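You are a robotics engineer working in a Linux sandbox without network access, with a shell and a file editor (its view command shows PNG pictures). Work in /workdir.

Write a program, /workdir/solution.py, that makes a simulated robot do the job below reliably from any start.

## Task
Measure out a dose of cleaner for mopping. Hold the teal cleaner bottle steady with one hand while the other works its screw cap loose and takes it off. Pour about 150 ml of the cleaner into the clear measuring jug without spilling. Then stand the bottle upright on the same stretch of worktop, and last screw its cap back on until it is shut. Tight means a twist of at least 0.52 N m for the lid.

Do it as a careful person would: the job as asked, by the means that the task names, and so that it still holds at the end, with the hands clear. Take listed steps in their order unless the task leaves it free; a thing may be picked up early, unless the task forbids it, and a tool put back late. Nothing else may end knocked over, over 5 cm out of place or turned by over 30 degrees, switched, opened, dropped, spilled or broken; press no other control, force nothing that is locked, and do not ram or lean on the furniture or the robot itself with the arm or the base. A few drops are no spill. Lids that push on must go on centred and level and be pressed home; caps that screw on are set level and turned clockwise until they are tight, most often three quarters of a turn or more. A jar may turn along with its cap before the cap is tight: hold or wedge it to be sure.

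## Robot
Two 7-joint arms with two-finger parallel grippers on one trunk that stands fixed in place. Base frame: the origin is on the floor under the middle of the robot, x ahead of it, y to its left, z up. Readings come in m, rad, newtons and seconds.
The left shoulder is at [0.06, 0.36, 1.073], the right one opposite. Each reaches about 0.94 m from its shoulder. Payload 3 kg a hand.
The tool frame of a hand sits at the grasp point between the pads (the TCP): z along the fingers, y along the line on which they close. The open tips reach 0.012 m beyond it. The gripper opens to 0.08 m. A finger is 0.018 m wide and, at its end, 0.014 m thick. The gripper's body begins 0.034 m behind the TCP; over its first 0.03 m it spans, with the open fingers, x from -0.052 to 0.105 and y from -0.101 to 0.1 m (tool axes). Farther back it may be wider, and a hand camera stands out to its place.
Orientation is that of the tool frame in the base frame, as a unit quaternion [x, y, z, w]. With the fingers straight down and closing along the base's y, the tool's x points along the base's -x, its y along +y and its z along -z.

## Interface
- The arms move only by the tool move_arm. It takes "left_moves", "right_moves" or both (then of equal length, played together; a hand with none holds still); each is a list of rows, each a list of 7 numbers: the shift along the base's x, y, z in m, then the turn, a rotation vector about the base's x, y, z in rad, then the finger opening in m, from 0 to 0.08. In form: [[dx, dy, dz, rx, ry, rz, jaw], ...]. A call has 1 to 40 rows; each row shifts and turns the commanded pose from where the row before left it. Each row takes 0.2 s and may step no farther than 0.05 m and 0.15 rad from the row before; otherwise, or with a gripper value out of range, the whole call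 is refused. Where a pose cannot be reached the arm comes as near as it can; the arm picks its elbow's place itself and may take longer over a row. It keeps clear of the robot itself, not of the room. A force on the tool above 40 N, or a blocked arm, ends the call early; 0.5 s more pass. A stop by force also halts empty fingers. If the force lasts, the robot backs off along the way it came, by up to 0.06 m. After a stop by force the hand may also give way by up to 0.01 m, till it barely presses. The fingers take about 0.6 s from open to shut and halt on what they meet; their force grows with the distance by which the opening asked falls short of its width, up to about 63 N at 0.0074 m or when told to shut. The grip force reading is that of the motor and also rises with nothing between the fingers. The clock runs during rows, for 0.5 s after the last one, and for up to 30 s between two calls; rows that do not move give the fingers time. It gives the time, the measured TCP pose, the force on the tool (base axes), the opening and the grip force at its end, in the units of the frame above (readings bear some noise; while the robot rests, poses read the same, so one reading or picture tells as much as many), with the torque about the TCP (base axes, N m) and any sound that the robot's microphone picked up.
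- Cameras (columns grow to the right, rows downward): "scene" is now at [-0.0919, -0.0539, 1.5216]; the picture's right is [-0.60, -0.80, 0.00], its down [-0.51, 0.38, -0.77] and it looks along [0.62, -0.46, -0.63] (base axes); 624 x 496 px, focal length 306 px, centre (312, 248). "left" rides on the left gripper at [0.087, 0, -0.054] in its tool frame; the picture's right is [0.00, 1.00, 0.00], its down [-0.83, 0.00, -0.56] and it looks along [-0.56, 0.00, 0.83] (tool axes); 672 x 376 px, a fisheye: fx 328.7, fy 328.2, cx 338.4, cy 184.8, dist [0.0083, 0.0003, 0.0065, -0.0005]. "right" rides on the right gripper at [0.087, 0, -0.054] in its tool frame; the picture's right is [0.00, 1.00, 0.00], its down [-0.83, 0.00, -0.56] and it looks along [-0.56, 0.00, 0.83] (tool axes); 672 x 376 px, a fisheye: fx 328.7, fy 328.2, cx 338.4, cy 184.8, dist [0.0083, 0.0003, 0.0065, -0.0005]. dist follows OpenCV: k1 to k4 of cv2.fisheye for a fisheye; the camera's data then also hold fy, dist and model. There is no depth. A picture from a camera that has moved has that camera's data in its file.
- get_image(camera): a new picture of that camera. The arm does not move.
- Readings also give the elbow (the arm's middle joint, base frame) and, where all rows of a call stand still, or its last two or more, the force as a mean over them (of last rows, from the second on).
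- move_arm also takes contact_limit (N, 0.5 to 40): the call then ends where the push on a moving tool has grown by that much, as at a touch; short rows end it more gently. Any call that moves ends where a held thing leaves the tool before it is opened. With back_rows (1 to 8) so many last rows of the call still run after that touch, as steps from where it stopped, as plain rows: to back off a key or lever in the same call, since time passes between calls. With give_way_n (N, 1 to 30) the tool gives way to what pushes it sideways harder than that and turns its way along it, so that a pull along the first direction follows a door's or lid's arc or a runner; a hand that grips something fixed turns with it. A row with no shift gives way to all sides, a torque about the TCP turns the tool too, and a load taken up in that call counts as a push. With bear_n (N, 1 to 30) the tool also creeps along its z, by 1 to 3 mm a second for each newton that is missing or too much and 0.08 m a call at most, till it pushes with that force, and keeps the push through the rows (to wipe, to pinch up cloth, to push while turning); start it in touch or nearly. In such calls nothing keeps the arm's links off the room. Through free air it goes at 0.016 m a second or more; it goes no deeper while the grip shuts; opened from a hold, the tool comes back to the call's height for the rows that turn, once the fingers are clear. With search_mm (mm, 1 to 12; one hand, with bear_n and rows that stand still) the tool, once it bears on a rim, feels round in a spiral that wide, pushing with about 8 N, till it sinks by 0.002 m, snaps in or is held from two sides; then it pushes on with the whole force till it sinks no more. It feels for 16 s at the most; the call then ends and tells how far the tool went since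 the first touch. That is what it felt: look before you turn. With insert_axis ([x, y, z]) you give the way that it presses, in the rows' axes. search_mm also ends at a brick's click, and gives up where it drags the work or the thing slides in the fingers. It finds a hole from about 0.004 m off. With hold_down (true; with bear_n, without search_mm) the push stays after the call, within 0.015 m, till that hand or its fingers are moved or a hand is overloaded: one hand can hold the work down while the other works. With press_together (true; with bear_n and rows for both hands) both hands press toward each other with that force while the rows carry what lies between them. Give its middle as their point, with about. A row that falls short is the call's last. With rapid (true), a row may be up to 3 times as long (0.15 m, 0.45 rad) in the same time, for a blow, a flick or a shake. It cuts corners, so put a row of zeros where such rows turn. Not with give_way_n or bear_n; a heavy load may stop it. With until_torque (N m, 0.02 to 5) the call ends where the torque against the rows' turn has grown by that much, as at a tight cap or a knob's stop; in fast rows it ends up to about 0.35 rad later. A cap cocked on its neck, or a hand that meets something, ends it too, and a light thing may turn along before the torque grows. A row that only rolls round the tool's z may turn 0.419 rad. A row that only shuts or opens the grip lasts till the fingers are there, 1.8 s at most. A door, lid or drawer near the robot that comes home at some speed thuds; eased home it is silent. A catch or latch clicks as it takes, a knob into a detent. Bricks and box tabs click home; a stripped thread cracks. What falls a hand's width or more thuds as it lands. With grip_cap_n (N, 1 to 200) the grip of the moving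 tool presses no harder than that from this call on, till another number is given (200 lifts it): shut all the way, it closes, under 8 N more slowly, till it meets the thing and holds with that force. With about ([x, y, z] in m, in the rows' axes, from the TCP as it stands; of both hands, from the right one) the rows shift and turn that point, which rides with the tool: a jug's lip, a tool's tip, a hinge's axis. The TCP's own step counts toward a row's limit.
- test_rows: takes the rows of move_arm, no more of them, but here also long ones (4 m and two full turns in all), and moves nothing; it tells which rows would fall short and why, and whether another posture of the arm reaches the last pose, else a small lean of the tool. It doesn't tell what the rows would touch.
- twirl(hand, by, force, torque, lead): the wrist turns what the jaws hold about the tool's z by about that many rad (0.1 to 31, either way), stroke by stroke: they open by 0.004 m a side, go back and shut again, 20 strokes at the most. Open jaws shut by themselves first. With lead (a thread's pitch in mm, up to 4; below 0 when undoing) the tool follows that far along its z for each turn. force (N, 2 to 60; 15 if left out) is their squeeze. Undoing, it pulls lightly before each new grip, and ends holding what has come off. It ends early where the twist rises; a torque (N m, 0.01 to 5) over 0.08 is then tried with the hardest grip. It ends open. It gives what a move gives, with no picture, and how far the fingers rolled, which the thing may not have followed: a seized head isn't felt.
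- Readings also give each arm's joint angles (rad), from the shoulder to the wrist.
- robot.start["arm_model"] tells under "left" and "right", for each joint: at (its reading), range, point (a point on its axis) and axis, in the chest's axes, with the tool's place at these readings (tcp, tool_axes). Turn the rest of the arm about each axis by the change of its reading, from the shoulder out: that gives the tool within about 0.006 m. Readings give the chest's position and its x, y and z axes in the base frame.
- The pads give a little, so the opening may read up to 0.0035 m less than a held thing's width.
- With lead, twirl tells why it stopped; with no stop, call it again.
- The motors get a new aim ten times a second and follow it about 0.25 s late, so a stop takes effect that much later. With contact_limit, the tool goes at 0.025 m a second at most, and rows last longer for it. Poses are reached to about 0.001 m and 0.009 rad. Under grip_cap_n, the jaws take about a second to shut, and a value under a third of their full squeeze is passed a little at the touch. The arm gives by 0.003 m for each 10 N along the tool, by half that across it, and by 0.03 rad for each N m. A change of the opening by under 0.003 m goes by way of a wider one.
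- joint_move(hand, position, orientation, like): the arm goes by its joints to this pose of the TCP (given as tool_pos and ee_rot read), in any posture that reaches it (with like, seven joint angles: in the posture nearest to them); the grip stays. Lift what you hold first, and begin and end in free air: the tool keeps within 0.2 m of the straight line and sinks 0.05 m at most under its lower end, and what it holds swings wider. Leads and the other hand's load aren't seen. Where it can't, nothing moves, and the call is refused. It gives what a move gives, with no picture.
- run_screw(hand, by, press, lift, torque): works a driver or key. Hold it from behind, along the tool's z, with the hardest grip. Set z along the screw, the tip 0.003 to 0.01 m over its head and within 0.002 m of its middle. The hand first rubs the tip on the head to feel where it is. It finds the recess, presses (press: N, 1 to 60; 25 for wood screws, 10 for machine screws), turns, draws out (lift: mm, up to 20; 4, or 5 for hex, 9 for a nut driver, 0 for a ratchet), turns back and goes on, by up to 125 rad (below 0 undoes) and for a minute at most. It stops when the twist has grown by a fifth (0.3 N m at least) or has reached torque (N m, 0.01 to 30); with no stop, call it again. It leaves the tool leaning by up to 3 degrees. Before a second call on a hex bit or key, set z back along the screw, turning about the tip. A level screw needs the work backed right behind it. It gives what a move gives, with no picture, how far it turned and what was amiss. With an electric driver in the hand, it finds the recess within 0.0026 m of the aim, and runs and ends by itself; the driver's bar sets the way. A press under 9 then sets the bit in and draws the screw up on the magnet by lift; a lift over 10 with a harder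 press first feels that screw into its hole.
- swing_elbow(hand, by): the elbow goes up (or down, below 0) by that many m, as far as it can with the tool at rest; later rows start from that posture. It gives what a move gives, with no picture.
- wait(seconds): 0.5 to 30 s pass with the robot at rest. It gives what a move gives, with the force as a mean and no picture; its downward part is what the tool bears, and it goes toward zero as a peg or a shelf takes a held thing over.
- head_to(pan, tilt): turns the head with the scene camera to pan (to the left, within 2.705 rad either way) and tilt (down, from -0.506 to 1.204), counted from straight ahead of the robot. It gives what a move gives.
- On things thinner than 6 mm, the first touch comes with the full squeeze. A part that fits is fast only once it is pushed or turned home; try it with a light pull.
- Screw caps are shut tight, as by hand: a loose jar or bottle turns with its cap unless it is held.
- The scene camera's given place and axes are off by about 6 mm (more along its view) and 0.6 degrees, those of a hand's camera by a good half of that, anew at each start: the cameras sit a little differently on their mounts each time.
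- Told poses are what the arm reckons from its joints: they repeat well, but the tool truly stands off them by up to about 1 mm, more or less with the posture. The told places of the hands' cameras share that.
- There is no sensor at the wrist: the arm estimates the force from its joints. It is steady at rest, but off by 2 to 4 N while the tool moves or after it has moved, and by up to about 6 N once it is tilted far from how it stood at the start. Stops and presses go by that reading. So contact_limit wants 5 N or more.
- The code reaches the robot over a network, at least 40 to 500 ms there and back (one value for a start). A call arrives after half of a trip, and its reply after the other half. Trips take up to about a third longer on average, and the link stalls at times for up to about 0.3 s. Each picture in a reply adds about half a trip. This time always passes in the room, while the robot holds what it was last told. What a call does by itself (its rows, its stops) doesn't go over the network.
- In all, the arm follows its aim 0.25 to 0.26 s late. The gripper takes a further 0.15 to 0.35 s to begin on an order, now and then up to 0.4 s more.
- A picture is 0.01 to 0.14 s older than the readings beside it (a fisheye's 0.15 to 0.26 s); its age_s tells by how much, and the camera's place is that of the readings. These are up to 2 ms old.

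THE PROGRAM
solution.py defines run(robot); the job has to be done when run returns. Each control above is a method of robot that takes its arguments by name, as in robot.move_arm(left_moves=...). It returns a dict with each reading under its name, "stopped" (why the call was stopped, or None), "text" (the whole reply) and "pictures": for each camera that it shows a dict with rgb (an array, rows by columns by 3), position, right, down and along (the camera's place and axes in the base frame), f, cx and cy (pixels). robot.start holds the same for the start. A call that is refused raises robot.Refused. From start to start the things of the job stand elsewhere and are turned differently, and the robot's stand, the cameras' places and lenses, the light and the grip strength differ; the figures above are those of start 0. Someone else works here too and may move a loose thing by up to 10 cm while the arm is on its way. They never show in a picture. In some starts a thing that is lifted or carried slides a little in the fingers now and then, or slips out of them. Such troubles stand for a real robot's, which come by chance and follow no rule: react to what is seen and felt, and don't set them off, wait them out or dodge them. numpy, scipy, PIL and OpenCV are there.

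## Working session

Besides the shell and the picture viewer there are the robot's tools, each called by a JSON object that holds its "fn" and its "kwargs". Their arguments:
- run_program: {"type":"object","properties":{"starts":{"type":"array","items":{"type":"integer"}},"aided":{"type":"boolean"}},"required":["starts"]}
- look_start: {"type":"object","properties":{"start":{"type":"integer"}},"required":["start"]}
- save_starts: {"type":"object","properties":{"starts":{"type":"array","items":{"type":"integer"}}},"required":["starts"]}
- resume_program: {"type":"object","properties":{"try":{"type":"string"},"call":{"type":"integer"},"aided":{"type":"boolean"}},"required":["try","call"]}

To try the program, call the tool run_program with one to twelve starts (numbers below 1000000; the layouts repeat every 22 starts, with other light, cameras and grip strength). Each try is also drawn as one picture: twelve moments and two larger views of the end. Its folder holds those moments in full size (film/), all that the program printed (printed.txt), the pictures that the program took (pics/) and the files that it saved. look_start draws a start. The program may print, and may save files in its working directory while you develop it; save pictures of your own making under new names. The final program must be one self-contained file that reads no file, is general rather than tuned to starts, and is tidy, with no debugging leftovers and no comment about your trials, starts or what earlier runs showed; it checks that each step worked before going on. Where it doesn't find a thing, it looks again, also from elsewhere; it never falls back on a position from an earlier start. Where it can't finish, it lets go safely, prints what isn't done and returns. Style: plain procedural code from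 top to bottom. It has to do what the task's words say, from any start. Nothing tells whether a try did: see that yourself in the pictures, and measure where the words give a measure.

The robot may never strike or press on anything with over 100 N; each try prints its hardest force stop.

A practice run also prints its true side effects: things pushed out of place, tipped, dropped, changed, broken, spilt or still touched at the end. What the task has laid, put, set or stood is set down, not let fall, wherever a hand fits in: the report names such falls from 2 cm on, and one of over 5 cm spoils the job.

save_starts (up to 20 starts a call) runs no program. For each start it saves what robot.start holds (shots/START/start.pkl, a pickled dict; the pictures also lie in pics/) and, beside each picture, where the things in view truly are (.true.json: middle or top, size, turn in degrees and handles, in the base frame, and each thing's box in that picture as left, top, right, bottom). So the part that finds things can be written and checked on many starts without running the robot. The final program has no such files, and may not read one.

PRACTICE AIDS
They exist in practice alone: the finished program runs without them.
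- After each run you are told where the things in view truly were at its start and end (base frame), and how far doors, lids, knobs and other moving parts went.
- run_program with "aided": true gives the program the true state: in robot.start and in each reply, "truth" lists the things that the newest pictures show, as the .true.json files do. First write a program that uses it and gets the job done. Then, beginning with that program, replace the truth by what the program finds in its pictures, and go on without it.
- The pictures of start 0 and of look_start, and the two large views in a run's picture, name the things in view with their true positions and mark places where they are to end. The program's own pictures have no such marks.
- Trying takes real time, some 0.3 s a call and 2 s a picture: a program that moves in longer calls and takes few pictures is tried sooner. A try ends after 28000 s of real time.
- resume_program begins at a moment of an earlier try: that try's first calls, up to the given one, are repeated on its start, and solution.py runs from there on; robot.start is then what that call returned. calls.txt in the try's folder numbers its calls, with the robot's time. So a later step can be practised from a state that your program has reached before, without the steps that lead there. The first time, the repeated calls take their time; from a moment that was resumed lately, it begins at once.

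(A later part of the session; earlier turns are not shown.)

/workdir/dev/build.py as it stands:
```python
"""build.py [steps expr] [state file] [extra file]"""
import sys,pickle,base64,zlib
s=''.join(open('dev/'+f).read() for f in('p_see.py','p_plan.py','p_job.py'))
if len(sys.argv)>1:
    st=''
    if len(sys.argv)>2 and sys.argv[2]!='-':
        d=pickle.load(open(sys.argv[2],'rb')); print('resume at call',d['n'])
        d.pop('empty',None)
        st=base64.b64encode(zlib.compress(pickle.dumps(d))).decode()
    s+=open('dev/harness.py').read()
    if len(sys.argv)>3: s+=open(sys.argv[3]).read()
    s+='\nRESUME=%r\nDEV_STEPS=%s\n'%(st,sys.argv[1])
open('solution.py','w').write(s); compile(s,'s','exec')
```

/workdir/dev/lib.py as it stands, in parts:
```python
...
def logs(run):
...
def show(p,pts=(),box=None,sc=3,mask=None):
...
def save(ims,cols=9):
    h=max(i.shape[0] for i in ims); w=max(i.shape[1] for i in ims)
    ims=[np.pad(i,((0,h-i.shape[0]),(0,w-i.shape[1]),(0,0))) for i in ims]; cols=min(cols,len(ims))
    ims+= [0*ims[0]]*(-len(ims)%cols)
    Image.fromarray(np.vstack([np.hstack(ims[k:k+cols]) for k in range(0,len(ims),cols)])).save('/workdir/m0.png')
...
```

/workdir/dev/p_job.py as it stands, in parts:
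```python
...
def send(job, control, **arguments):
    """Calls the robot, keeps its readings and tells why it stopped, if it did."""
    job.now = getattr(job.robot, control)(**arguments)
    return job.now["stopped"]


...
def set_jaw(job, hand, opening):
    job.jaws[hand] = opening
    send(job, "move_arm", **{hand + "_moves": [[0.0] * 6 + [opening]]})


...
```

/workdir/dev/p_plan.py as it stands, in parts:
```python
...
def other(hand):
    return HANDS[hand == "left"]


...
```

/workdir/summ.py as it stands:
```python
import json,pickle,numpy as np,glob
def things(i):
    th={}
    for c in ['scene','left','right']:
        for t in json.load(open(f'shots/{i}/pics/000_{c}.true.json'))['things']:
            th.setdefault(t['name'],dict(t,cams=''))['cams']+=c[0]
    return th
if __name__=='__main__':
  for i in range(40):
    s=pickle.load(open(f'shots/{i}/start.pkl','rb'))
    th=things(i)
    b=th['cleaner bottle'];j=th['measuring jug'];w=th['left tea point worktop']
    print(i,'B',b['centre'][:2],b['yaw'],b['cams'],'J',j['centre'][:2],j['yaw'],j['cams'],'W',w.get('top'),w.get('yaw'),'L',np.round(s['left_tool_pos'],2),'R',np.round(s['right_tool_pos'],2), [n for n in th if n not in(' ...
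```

```bash
cd /workdir && ls runs/013_start4 && cut -c1-330 runs/013_start4/printed.txt | tail -90; tail -12 runs/013_start4/calls.txt | cut -c1-300
```

```text
calls.txt
film
film.png
log.pkl
pics
printed.txt
solution.py
state_bring_cap.pkl
state_carry_to_jug.pkl
state_pour.pkl
state_shut.pkl
state_stand_bottle.pkl
state_survey.pkl
state_take_cap_off.pkl
state_take_hold.pkl
#41 move_arm take_cap_off t66.7 l [0.6595, 0.1341, 1.1978] F [-0.8, 1.8, 0.0] Tz -0.15 g 0.0796 
#42 pic left take_cap_off 
#43 move_arm take_cap_off t70.2 l [0.6595, 0.1332, 1.1975] F [-0.2, -0.2, -0.3] Tz -0.04 g 0.0796  |l [0.658 0.136 1.15 ] y138 t0
#44 pic left take_cap_off 
top1 [0.6576 0.1365 0.9094]
top1 [0.6576 0.1346 0.9094]
top [0.6573 0.1356 0.9097]
#45 move_arm take_cap_off t72.7 l [0.6575, 0.1354, 1.1968] F [-0.1, 0.1, -0.8] Tz -0.02 g 0.0796 
#46 move_arm take_cap_off t75.3 l [0.6567, 0.1357, 1.1529] F [0.1, 1.2, 0.4] Tz -0.07 g 0.0796  |l [0.659 0.136 1.15 ] y138 t0
#47 twirl take_cap_off t103.6 l [0.6587, 0.1344, 1.1617] F [-0.6, 1.6, -1.6] Tz -0.18 g 0.0386 ('stopped', 'it has come off its thread and is still held') ('fingers rolled', '-5.76') ('strokes', '3')  |c [0.659 0.136 1.034] y138 t0 |l [0.659 0.136 1.158] y85 t0
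#48 move_arm set_jaw<take_cap_off t104.9 l [0.6587, 0.1344, 1.1616] F [0.2, 1.4, -1.6] Tz -0.17 g 0.038 
#49 move_arm shift<take_cap_off t107.5 l [0.6585, 0.134, 1.2067] F [0.2, 0.5, -1.6] Tz -0.12 g 0.038  |l [0.659 0.136 1.203] y85 t0
#50 pic left take_cap_off 
mouth [0.6578 0.1353] 0.9067941
neck [0.6578 0.1353 0.9096]
=== done take_cap_off at call 50
#51 jm left travel<carry_to_jug posture off 0.01  |l [0.68  0.079 1.319] y45 t23
#52 jm left travel<carry_to_jug posture off 0.05  |l [ 0.679 -0.022  1.269] y1 t28
#53 jm left travel<carry_to_jug posture off 0.01  |l [ 0.705 -0.015  1.213] y-28 t29
#54 jm left travel<carry_to_jug posture off 0.03  |l [ 0.725 -0.007  1.157] y-55 t29
#55 pic left carry_to_jug 
jug [ 0.7146 -0.1587  0.9096] 0.66 0.46 0.0052
#56 move_arm carry_to_jug t122.8 r [0.5337, -0.2383, 1.0293] F [-6.0, 0.7, -14.3] Tz 0.56 g 0.0592  |c [ 0.544 -0.255  1.053] y121 t0 |l [ 0.725 -0.008  1.157] y-55 t29
#57 move_arm carry_to_jug t128.1 r [0.5649, -0.2201, 1.0997] F [-4.8, -0.3, -14.5] Tz 0.37 g 0.0592  |c [ 0.592 -0.227  1.114] y121 t54 |l [ 0.725 -0.007  1.157] y-55 t29
=== done carry_to_jug at call 57
#58 move_arm tip_once<pour t133.3 r [0.5616, -0.2219, 1.0978] F [-3.7, -0.1, -15.4] Tz 0.37 g 0.0592  |c [ 0.588 -0.229  1.112] y121 t53
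#59 pic left pour 
POUR 68.0 0.0 [ 0.7146 -0.1587  0.9096] 0.65
#60 move_arm tip_once<pour t139.2 r [0.5652, -0.2195, 1.0999] F [-5.4, 1.0, -12.1] Tz 0.61 g 0.0592  |c [ 0.593 -0.226  1.114] y121 t55
#61 pic left pour 
POUR 70.5 0.0 [ 0.7186 -0.1634  0.9096] 0.7
#62 move_arm tip_once<pour t145.2 r [0.5651, -0.2195, 1.0997] F [-5.5, 1.0, -12.2] Tz 0.6 g 0.0592  |c [ 0.593 -0.226  1.113] y121 t58
#63 pic left pour 
POUR 73.0 0.0 [ 0.7146 -0.1587  0.9096] 0.67
#64 move_arm tip_once<pour t151.2 r [0.566, -0.2191, 1.1002] F [-5.2, 2.1, -14.3] Tz 0.44 g 0.0592  |c [ 0.594 -0.225  1.112] y121 t60
#65 pic left pour 
POUR 75.5 0.0 [ 0.7179 -0.162   0.9096] 0.68
#66 move_arm tip_once<pour t157.1 r [0.5674, -0.2183, 1.1005] F [-6.1, 0.8, -12.7] Tz 0.67 g 0.0592  |c [ 0.596 -0.224  1.112] y121 t63
#67 pic left pour 
POUR 78.0 3.8 [ 0.7186 -0.1627  0.9096] 0.71
#68 move_arm tip_once<pour t163.0 r [0.5676, -0.2177, 1.101] F [-5.7, 1.1, -15.1] Tz 0.42 g 0.0592  |c [ 0.596 -0.224  1.111] y121 t66
#69 pic left pour 
POUR 80.5 15.2 [ 0.7196 -0.1637  0.9096] 0.63
#70 move_arm tip_once<pour t168.9 r [0.5664, -0.2187, 1.0997] F [-5.5, 0.6, -11.7] Tz 0.43 g 0.0592  |c [ 0.596 -0.225  1.109] y121 t68
#71 pic left pour 
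POUR 83.0 54.9 [ 0.7146 -0.1557  0.9096] 0.62
#72 move_arm tip_once<pour t174.9 r [0.5657, -0.2191, 1.0995] F [-5.5, 0.3, -14.1] Tz 0.51 g 0.0592  |c [ 0.595 -0.225  1.108] y121 t69
#73 pic left pour 
POUR 84.2 113.2 [ 0.7146 -0.1561  0.9096] 0.61
#74 move_arm tip_once<pour t180.6 r [0.5662, -0.2191, 1.0991] F [-4.8, 0.7, -12.7] Tz 0.56 g 0.0592  |c [ 0.596 -0.225  1.108] y121 t69
#75 pic left pour 
POUR 84.3 143.2 [ 0.7189 -0.1687  0.9096] 0.61
#76 move_arm tip_once<pour t186.4 r [0.5663, -0.2186, 1.1001] F [-5.1, 0.6, -12.2] Tz 0.38 g 0.0592  |c [ 0.596 -0.224  1.11 ] y121 t68
#77 pic left pour 
POUR 82.9 152.3 [ 0.7146 -0.158   0.9096] 0.57
=== done pour at call 77
#78 move_arm stand_bottle t193.4 r [0.5339, -0.2378, 1.0298] F [-4.5, 0.1, -12.1] Tz 0.44 g 0.0592  |c [ 0.544 -0.255  1.054] y121 t1
#79 move_arm stand_bottle t201.2 r [0.6439, 0.1493, 1.0298] F [-6.1, 0.5, -11.3] Tz 0.27 g 0.0592  |c [0.658 0.136 1.055] y138 t0
#80 move_arm shift<set_down<stand_bottle t205.8 r [0.6437, 0.1497, 1.0094] F [-4.2, 1.2, -2.7] Tz 0.37 g 0.0592  |c [0.658 0.136 1.034] y138 t0 |l [ 0.724 -0.007  1.157] y-55 t29
#81 move_arm set_jaw<stand_bottle t207.5 r [0.6438, 0.1499, 1.0095] F [-4.0, 1.6, -4.7] Tz 0.17 g 0.08 
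#82 wait stand_bottle t209.2 
#83 move_arm set_jaw<stand_bottle t210.9 r [0.6437, 0.1498, 1.0094] F [-5.3, 2.0, -3.5] Tz 0.22 g 0.0592  |c [0.658 0.137 1.034] y138 t0
=== done stand_bottle at call 83
#84 jm left travel<bring_cap posture off 0.03  |l [ 0.664 -0.037  1.248] y-9 t25
#85 jm left travel<bring_cap posture off 0.05  |l [0.659 0.052 1.334] y40 t24
#86 jm left travel<bring_cap posture off 0.03  |l [0.658 0.135 1.202] y85 t1
#87 move_arm bring_cap t218.0 l [0.6589, 0.134, 1.2062] F [-0.1, 0.6, -1.3] Tz -0.01 g 0.038  |c [0.658 0.136 1.034] y138 t0 |l [0.659 0.136 1.203] y85 t0
#88 pic left bring_cap  |c [0.658 0.137 1.034] y138 t0
mouth [0.6567 0.1364] 0.93578404
#89 move_arm bring_cap t219.5 l [0.6573, 0.1353, 1.177] F [-0.2, 0.4, 0.0] Tz -0.07 g 0.038  |l [0.657 0.137 1.173] y84 t0
#90 move_arm bring_cap t221.7 l [0.6575, 0.135, 1.1645] F [-0.4, 0.3, 1.2] Tz -0.1 g 0.038  |l [0.658 0.137 1.161] y85 t1
#91 pic left bring_cap 
=== done bring_cap at call 91
#92 move_arm shift<shut t226.4 l [0.6575, 0.135, 1.1559] F [0.8, -0.7, -1.4] Tz -0.11 g 0.038 ('stopped', 'stopped in row 19 (left hand): the force on the tool changed by as much as was asked; the ') ('stopped in row 19 (left hand)', 'the force on the tool changed by as much as was asked; the commanded pose now lies on the ')  |
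#93 pic left shut 
#94 twirl shut t255.1 l [0.6566, 0.1354, 1.1536] F [0.8, 0.4, -1.1] Tz -0.25 g 0.0588 ('stopped', 'the twist at the wrist rose to the torque asked for') ('fingers rolled', '4.451') ('strokes', '4')  |c [0.659 0.135 1.035] y134 t1 |l [0.657 0.137 1.15 ] y170 t1
 axes: [[1.0, 0.0, 0.0], [0.0, 1.0, 0.0], [0.0, 0.0, 1.0]]
head pan, tilt: [0.058, 0.681]
fingers rolled: 4.451
strokes: 4
stopped: the twist at the wrist rose to the torque asked for
#95 pic left shut 
#96 twirl shut t275.0 l [0.6546, 0.1335, 1.1548] F [1.8, 0.9, -1.2] Tz -0.13 g 0.0596 ('stopped', 'the twist at the wrist rose to the torque asked for') ('fingers rolled', '1.798') ('strokes', '3')  |c [0.659 0.135 1.034] y134 t0 |l [0.659 0.135 1.15 ] y170 t0
 axes: [[1.0, 0.0, 0.0], [0.0, 1.0, 0.0], [0.0, 0.0, 1.0]]
head pan, tilt: [0.058, 0.681]
fingers rolled: 1.798
strokes: 3
stopped: the twist at the wrist rose to the torque asked for
#97 pic left shut 
=== done shut at call 97
86 217.0 s joint_move
87 218.0 s move_arm
88 218.2 s get_image
89 219.5 s move_arm
90 221.7 s move_arm
91 221.9 s get_image
92 226.4 s move_arm
93 226.6 s get_image
94 255.1 s twirl
95 255.2 s get_image
96 275.0 s twirl
97 275.2 s get_image
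```

```bash
cd /workdir && cat > dev/x3.py <<'EOF'
def exp(job):
    hand = job.plan["capper"]
    def rep(): print('   ', job.now['text'].split('head pan')[-1][18:].replace('\n',' | ')[:300], [t for t in job.now['truth'] if t['name']=='lid'])
    send(job, "twirl", hand=hand, by=16.0, force=20.0, lead=4.0, torque=0.8); rep()
    # manual twist
    set_jaw(job, hand, 0.0)
    for k in range(8):
        send(job, "move_arm", **{hand+"_moves": [[0,0,0,0,0,-0.02,0.0]]+[[0.0]*7]*3})
        print('    T', job.now[hand+'_torque'], job.now[other(hand)+'_torque'], job.now[hand+'_joint angles'][6])
    send(job, "move_arm", **{hand+"_moves": [[0,0,0,0,0,0.04,0.06]]*1+[[0.0]*6+[0.06]]*3})
    for tq in (1.2, 2.0, 3.0, 5.0):
        send(job, "twirl", hand=hand, by=3.0, force=40.0, lead=4.0, torque=tq); rep()
EOF
python3 dev/build.py '[exp]' runs/013_start4/state_bring_cap.pkl dev/x3.py
```

```text
resume at call 91
```

{"fn": "resume_program", "kwargs": {"try": "013_start4", "call": 93, "aided": true}}

```text
start 4: the program ran to its end; ended at 379 s after 15 calls; force stops 0; side effects: floor cleaner is still touched; floor cleaner/cap is still touched; picture: runs/015_start4/film.png
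truly, at the start (base frame, m): cleaner bottle middle [0.698, 0.168, 1.034], turned 95.0 degrees; measuring jug middle [0.701, -0.156, 0.982], turned 175.0 degrees; left tea point worktop top [0.888, 0.122, 0.91], turned -90.0 degrees; lid middle [0.698, 0.168, 1.149], turned 95.0 degrees
truly, at the end (base frame, m): cleaner bottle middle [0.664, 0.131, 1.035], turned 134.0 degrees; measuring jug middle [0.701, -0.156, 0.982], turned 175.0 degrees; left tea point worktop top [0.888, 0.122, 0.91], turned -90.0 degrees; lid middle [0.667, 0.131, 1.15], turned 170.0 degrees; kettle switch middle [0.871, 0.185, 0.948], turned to 0.0 degrees (shut 0.0, open 14.0); kettle middle [0.968, 0.209, 1.024], turned -90.0 degrees; kettle lid middle [0.969, 0.237, 1.125], turned to -0.0 degrees (shut 0.0, open 82.0); kettle base middle [0.968, 0.24, 0.921], turned -90.0 degrees; kitchen roll middle [0.949, -0.098, 1.025], turned 180.0 degrees
truly, parts that move: kettle lid turns from 0 (shut) to 82 (open) degrees: -0 at the start, -0 to -0 on the way, -0 at the end; kettle switch turns from 0 (shut) to 14 (open) degrees: 0 at the start, 0 to 0 on the way, 0 at the end
1.892
#100 move_arm exp t266.1 l [0.6562, 0.1342, 1.1526] F [-1.5, -2.3, -0.8] Tz 0.84 g 0.0386  |c [0.657 0.134 1.034] y134 t1 |l [0.657 0.136 1.15 ] y169 t1
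    T [0.36, 0.42, 0.84] [-0.65, -0.16, -0.54] -1.906
#101 move_arm exp t267.5 l [0.6561, 0.134, 1.1527] F [-2.6, -3.6, -0.9] Tz 1.13 g 0.0384 
    T [0.29, 0.35, 1.13] [-0.56, -0.11, -0.75] -1.92
#102 move_arm exp t269.4 l [0.6569, 0.1339, 1.1531] F [1.9, -2.0, 2.2] Tz -0.01 g 0.0592  |c [0.656 0.139 1.036] y136 t3 |l [0.651 0.142 1.151] y172 t3
#103 twirl exp t284.2 l [0.6555, 0.1323, 1.1534] F [-0.5, 0.2, -1.9] Tz -0.19 g 0.0592 ('stopped', 'the twist at the wrist rose to the torque asked for') ('fingers rolled', '0.017') ('strokes', '2')  |c [0.659 0.134 1.034] y133 t0 |l [0.659 0.134 1.15 ] y169 t0
    681] | fingers rolled: 0.017 | strokes: 2 | stopped: the twist at the wrist rose to the torque asked for [{'name': 'lid', 'centre': [0.659, 0.134, 1.15], 'size': [0.04, 0.04, 0.024], 'yaw': 169.0, 'tilt': 0, 'foot_top_z': [1.137, 1.162]}]
#104 twirl exp t329.9 l [0.6555, 0.14, 1.1571] F [0.7, 0.2, 0.3] Tz -0.12 g 0.08 ('stopped', 'the twist at the wrist rose to the torque asked for') ('fingers rolled', '1.344') ('strokes', '4')  |c [0.66  0.133 1.035] y133 t2 |l [0.658 0.136 1.15 ] y169 t2
    681] | fingers rolled: 1.344 | strokes: 4 | stopped: the twist at the wrist rose to the torque asked for [{'name': 'lid', 'centre': [0.658, 0.136, 1.15], 'size': [0.04, 0.04, 0.024], 'yaw': 169.0, 'tilt': 2, 'foot_top_z': [1.138, 1.163]}]
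#105 twirl exp t359.2 l [0.652, 0.1279, 1.1595] F [1.1, 1.2, 0.0] Tz -0.15 g 0.0592 ('stopped', 'it turns too hard, or the strokes slip, at about 2.13 N m') ('fingers rolled', '2.269') ('strokes', '4')  |c [0.66  0.134 1.036] y133 t4 |l [0.654 0.139 1.151] y169 t4
    681] | fingers rolled: 2.269 | strokes: 4 | stopped: it turns too hard, or the strokes slip, at about 2.13 N m [{'name': 'lid', 'centre': [0.654, 0.139, 1.151], 'size': [0.04, 0.04, 0.024], 'yaw': 169.0, 'tilt': 4, 'foot_top_z': [1.138, 1.165]}]
#106 twirl exp t379.1 l [0.6384, 0.1339, 1.1567] F [-1.0, 0.4, -0.6] Tz -0.15 g 0.0 ('stopped', 'the grip shut on nothing') ('fingers rolled', '1.047') ('strokes', '2')  |c [0.664 0.131 1.035] y134 t2 |l [0.667 0.131 1.15 ] y170 t2
    681] | fingers rolled: 1.047 | strokes: 2 | stopped: the grip shut on nothing [{'name': 'lid', 'centre': [0.667, 0.131, 1.15], 'size': [0.04, 0.04, 0.024], 'yaw': 170.0, 'tilt': 2, 'foot_top_z': [1.138, 1.163]}]
=== done exp at call 106
```

```bash
cd /workdir && cut -c1-330 runs/015_start4/printed.txt | head -30
```

```text
#92 twirl exp t254.4 l [0.6569, 0.1347, 1.1527] F [0.5, 0.4, -1.1] Tz -0.13 g 0.0588 ('stopped', 'the twist at the wrist rose to the torque asked for') ('fingers rolled', '4.451') ('strokes', '4')  |c [0.658 0.136 1.034] y136 t0 |l [0.658 0.136 1.15 ] y174 t0 |m [ 0.719 -0.158  0.982] y175 t0
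    681] | fingers rolled: 4.451 | strokes: 4 | stopped: the twist at the wrist rose to the torque asked for [{'name': 'lid', 'centre': [0.658, 0.136, 1.15], 'size': [0.04, 0.04, 0.024], 'yaw': 174.0, 'tilt': 0, 'foot_top_z': [1.138, 1.162]}]
#93 move_arm set_jaw<exp t256.0 l [0.6565, 0.1344, 1.1529] F [2.9, -0.9, -0.8] Tz -0.08 g 0.0386 
#94 move_arm exp t257.4 l [0.6566, 0.1342, 1.1528] F [0.5, -0.6, -1.2] Tz 0.08 g 0.0386  |c [0.658 0.136 1.034] y135 t0
    T [0.03, -0.12, 0.08] [-0.26, -0.14, 0.24] -1.812
#95 move_arm exp t258.9 l [0.6566, 0.1342, 1.1528] F [-2.4, -1.4, 0.6] Tz 0.43 g 0.0386  |c [0.658 0.135 1.034] y135 t0 |l [0.658 0.136 1.15 ] y173 t0
    T [0.2, -0.16, 0.43] [-0.32, -0.09, -0.11] -1.824
#96 move_arm exp t260.3 l [0.6564, 0.1337, 1.1527] F [-1.8, -1.5, -0.6] Tz 0.72 g 0.0386  |c [0.657 0.135 1.034] y134 t0 |l [0.657 0.135 1.15 ] y172 t0
    T [0.01, -0.04, 0.72] [-0.14, -0.06, -0.35] -1.833
#97 move_arm exp t261.8 l [0.6559, 0.1342, 1.1526] F [-1.0, -0.8, -0.8] Tz 0.82 g 0.0386  |l [0.657 0.136 1.15 ] y172 t1
    T [0.05, -0.05, 0.82] [-0.41, -0.04, -0.53] -1.85
#98 move_arm exp t263.2 l [0.6561, 0.1342, 1.1526] F [-1.7, -2.5, -0.7] Tz 0.83 g 0.0386  |c [0.657 0.135 1.034] y134 t1 |l [0.657 0.136 1.15 ] y171 t1
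    T [0.37, 0.11, 0.83] [-0.48, 0.04, -0.76] -1.869
#99 move_arm exp t264.6 l [0.656, 0.1345, 1.1527] F [-1.9, -3.3, -0.9] Tz 0.79 g 0.0386  |l [0.657 0.136 1.15 ] y170 t1
    T [0.39, 0.22, 0.79] [-0.6, -0.16, -0.63] -1.892
#100 move_arm exp t266.1 l [0.6562, 0.1342, 1.1526] F [-1.5, -2.3, -0.8] Tz 0.84 g 0.0386  |c [0.657 0.134 1.034] y134 t1 |l [0.657 0.136 1.15 ] y169 t1
    T [0.36, 0.42, 0.84] [-0.65, -0.16, -0.54] -1.906
#101 move_arm exp t267.5 l [0.6561, 0.134, 1.1527] F [-2.6, -3.6, -0.9] Tz 1.13 g 0.0384 
    T [0.29, 0.35, 1.13] [-0.56, -0.11, -0.75] -1.92
#102 move_arm exp t269.4 l [0.6569, 0.1339, 1.1531] F [1.9, -2.0, 2.2] Tz -0.01 g 0.0592  |c [0.656 0.139 1.036] y136 t3 |l [0.651 0.142 1.151] y172 t3
#103 twirl exp t284.2 l [0.6555, 0.1323, 1.1534] F [-0.5, 0.2, -1.9] Tz -0.19 g 0.0592 ('stopped', 'the twist at the wrist rose to the torque asked for') ('fingers rolled', '0.017') ('strokes', '2')  |c [0.659 0.134 1.034] y133 t0 |l [0.659 0.134 1.15 ] y169 t0
    681] | fingers rolled: 0.017 | strokes: 2 | stopped: the twist at the wrist rose to the torque asked for [{'name': 'lid', 'centre': [0.659, 0.134, 1.15], 'size': [0.04, 0.04, 0.024], 'yaw': 169.0, 'tilt': 0, 'foot_top_z': [1.137, 1.162]}]
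#104 twirl exp t329.9 l [0.6555, 0.14, 1.1571] F [0.7, 0.2, 0.3] Tz -0.12 g 0.08 ('stopped', 'the twist at the wrist rose to the torque asked for') ('fingers rolled', '1.344') ('strokes', '4')  |c [0.66  0.133 1.035] y133 t2 |l [0.658 0.136 1.15 ] y169 t2
    681] | fingers rolled: 1.344 | strokes: 4 | stopped: the twist at the wrist rose to the torque asked for [{'name': 'lid', 'centre': [0.658, 0.136, 1.15], 'size': [0.04, 0.04, 0.024], 'yaw': 169.0, 'tilt': 2, 'foot_top_z': [1.138, 1.163]}]
#105 twirl exp t359.2 l [0.652, 0.1279, 1.1595] F [1.1, 1.2, 0.0] Tz -0.15 g 0.0592 ('stopped', 'it turns too hard, or the strokes slip, at about 2.13 N m') ('fingers rolled', '2.269') ('strokes', '4')  |c [0.66  0.134 1.036] y133 t4 |l [0.654 0.139 1.151] y169 t4
    681] | fingers rolled: 2.269 | strokes: 4 | stopped: it turns too hard, or the strokes slip, at about 2.13 N m [{'name': 'lid', 'centre': [0.654, 0.139, 1.151], 'size': [0.04, 0.04, 0.024], 'yaw': 169.0, 'tilt': 4, 'foot_top_z': [1.138, 1.165]}]
#106 twirl exp t379.1 l [0.6384, 0.1339, 1.1567] F [-1.0, 0.4, -0.6] Tz -0.15 g 0.0 ('stopped', 'the grip shut on nothing') ('fingers rolled', '1.047') ('strokes', '2')  |c [0.664 0.131 1.035] y134 t2 |l [0.667 0.131 1.15 ] y170 t2
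    681] | fingers rolled: 1.047 | strokes: 2 | stopped: the grip shut on nothing [{'name': 'lid', 'centre': [0.667, 0.131, 1.15], 'size': [0.04, 0.04, 0.024], 'yaw': 170.0, 'tilt': 2, 'foot_top_z': [1.138, 1.163]}]
=== done exp at call 106
```

View /workdir/runs/015_start4/film.png

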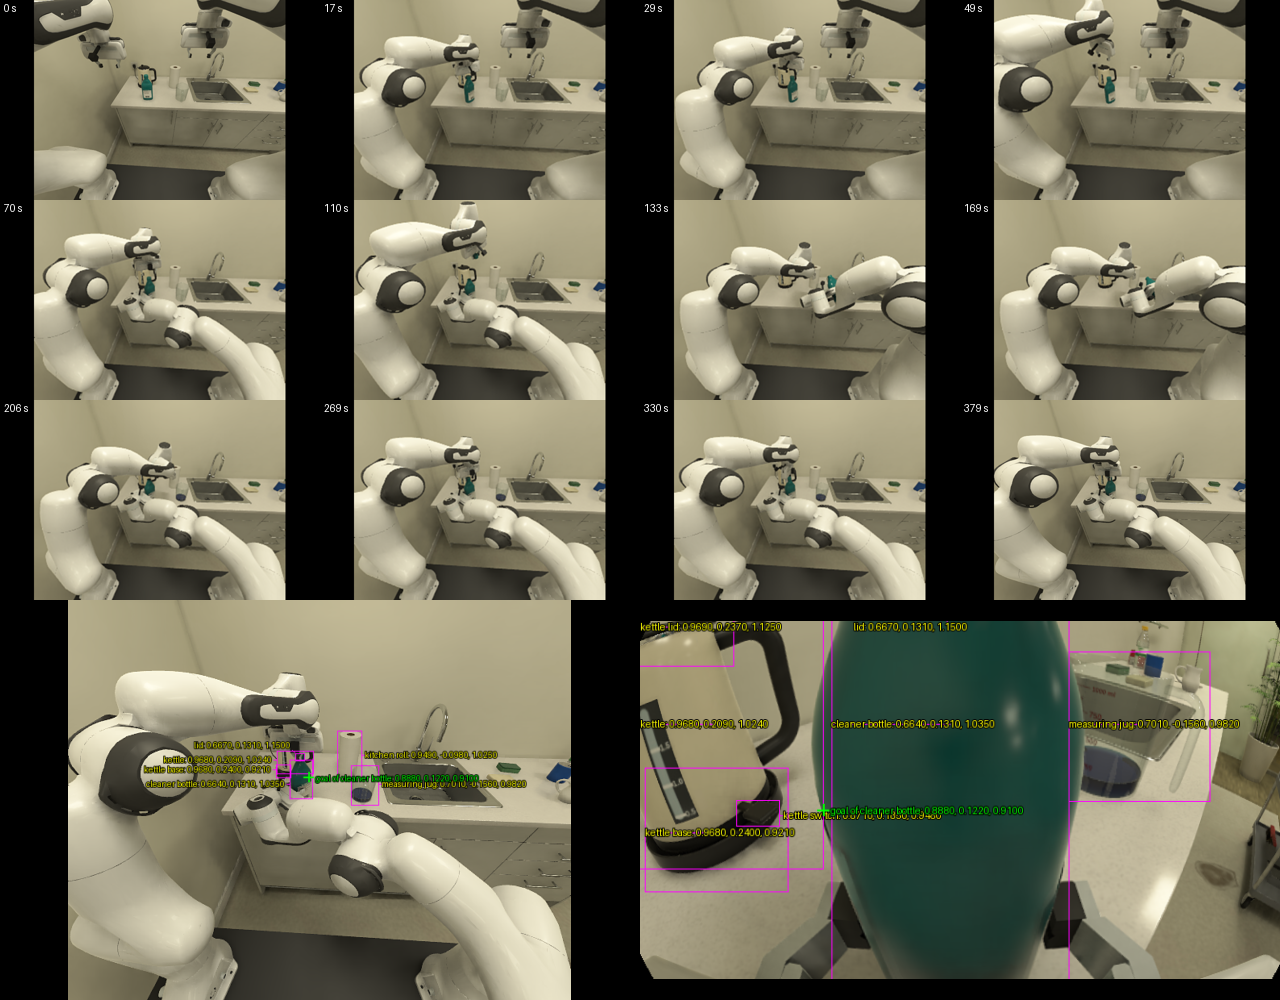

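```bash
cd /workdir && cat > /tmp/v.py <<'EOF'
exec(open('/workdir/dev/lib.py').read())
L=logs('013')
save([show(L[n],sc=1) for n in (44,50,55,77,88,91)],2)
EOF
python3 /tmp/v.py; cat dev/t5.py; ls shots | wc -l
```

```text
import sys,time,pickle; sys.path.insert(0,'dev'); sys.path.insert(0,'.')
from p_see import *
from summ import things
np.set_printoptions(precision=1,suppress=True,linewidth=200)
E=[];WW=[];M=[]
for i in range(int(sys.argv[1]),int(sys.argv[2])):
    t0=time.time()
    s=pickle.load(open(f'shots/{i}/start.pkl','rb')); th=things(i)
    pics={k:develop(p) for k,p in s['pictures'].items()}; ms=[]
    for h in HANDS:
        R=Rotation.from_quat(s[h+'_ee_rot']).as_matrix()
        d,sc=mount_error(pics[h],np.array(s[h+'_tool_pos']),R); pics[h]['position']=pics[h]['position']+R@d; ms.append(round(float(sc),2)); M.append(d*1000)
    P=list(pics.values())
    r=find_bottle(P,CAPPED)
    if r is None: print(i,'no bottle'); continue
    foot,yaw=r; share=0; b=th['cleaner bottle']; w=th['left tea point worktop']
    eb=(foot-[*b['centre'][:2],0.91])*1000; ey=(np.degrees(yaw)-b['yaw']+90)%180-90
    corner,ang,fs,es=find_worktop(P,foot)
    a=np.radians(w['yaw']+90); tc=np.array(w['top'])-0.298*level(a)+0.3735*level(a+np.pi/2)
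    g=grid(np.arange(0.05,0.75,0.005),np.arange(0.05,0.5,0.005))
    places=corner+g[:,:1]*level(ang-np.pi/2)+g[:,1:]*level(ang)
    places=places[np.linalg.norm(places-foot,axis=1)>0.08]
    j,top,riv=find_jug(P,places); ej=(j[:2]-th['measuring jug']['centre'][:2]+0.0183*level(np.radians(th['measuring jug']['yaw']))[:2])*1000
    E.append([*eb,ey,*ej])
    WW.append([*((corner-tc)@level(a)*1000,(corner-tc)@level(a+np.pi/2)*1000),np.degrees(ang-a),fs,es,top,top-riv,share])
    if len(sys.argv)>3: print(i,ms,'B',eb,'%.1f %.2f'%(ey,share),'W',(corner-tc)[:2]*1000,'%.1f %.2f %.2f'%(np.degrees(ang-a),fs,es),'J',ej,'%.2f %.2f'%(top,riv),'%.1fs'%(time.time()-t0))
print(np.mean(E,0),np.std(E,0),np.mean(M,0),np.std(M,0))
np.set_printoptions(precision=2);print(np.abs(E).max(0));print(np.min(WW,0),np.max(WW,0),np.mean(WW,0))
40
```

View /workdir/m0.png

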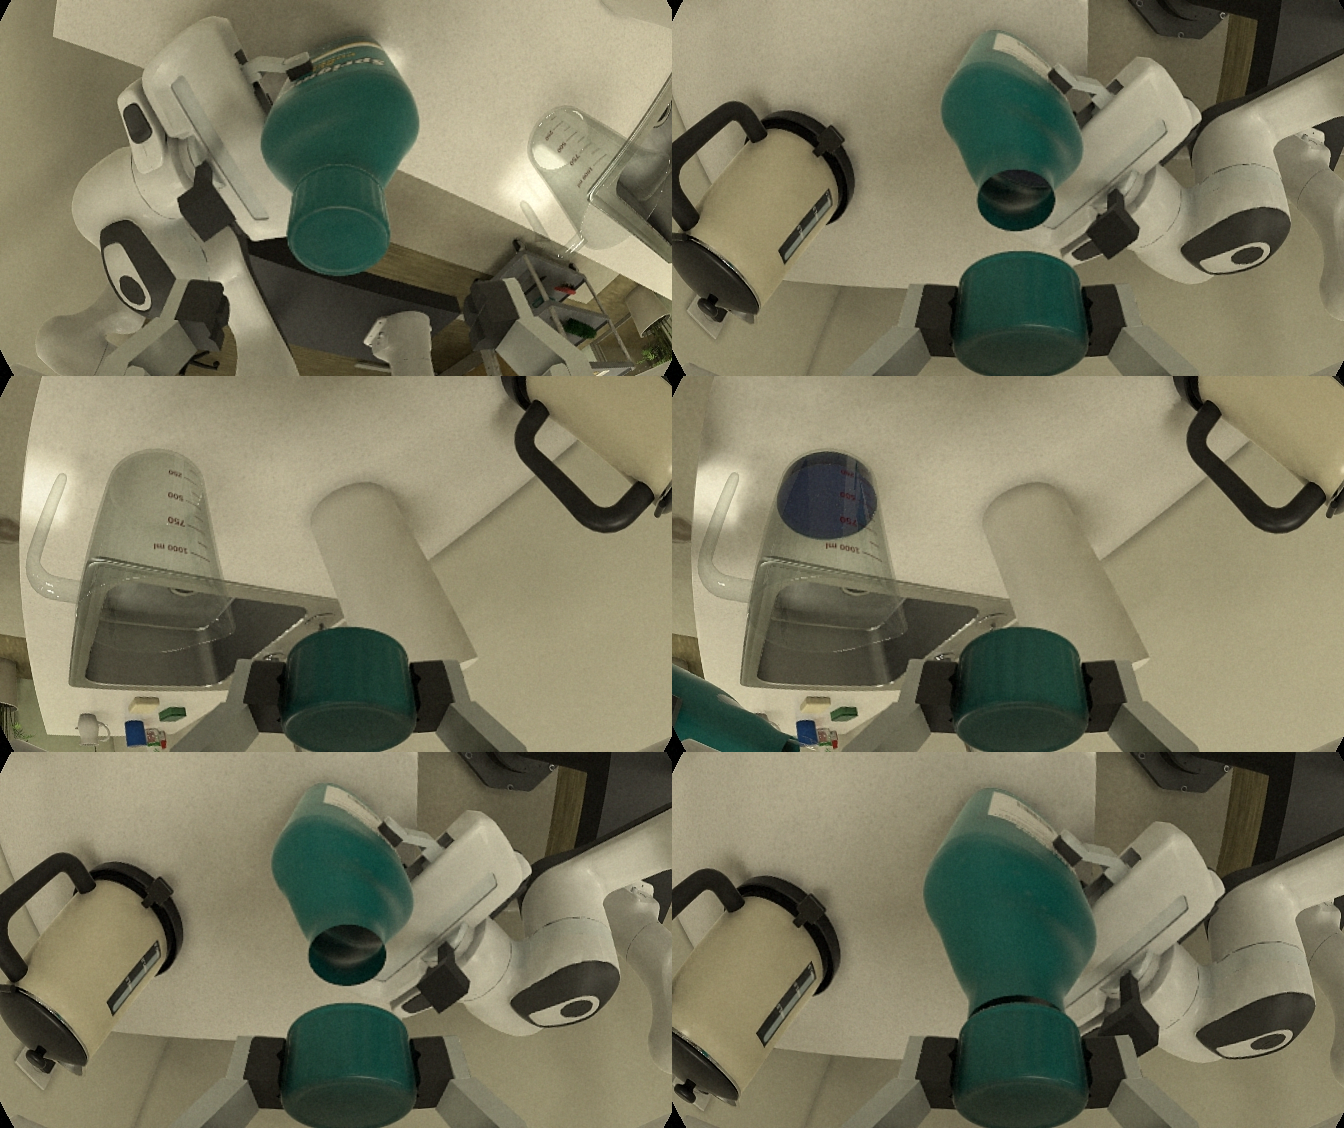

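```bash
cd /workdir && python3 dev/t5.py 0 40 2>&1 | tail -5; cp dev/p_job.py dev/p_job_v1.py
```

```text
[ 0.  -1.1 -0.2  0.2 -0.5  1.1] [2.1 1.5 1.8 1.8 4.  3.4] [-1.3  0.   1.9] [2.7 2.2 3.3]
[ 4.57  4.42  4.9   5.32 11.38  9.11]
[-21.78  -6.25  -0.57   0.32   0.26   0.46   0.08   0.  ] [-5.95 14.4   1.11  0.93  0.6   0.98  0.59  0.  ] [-11.38   2.77   0.06   0.7    0.46   0.81   0.4    0.  ]
```

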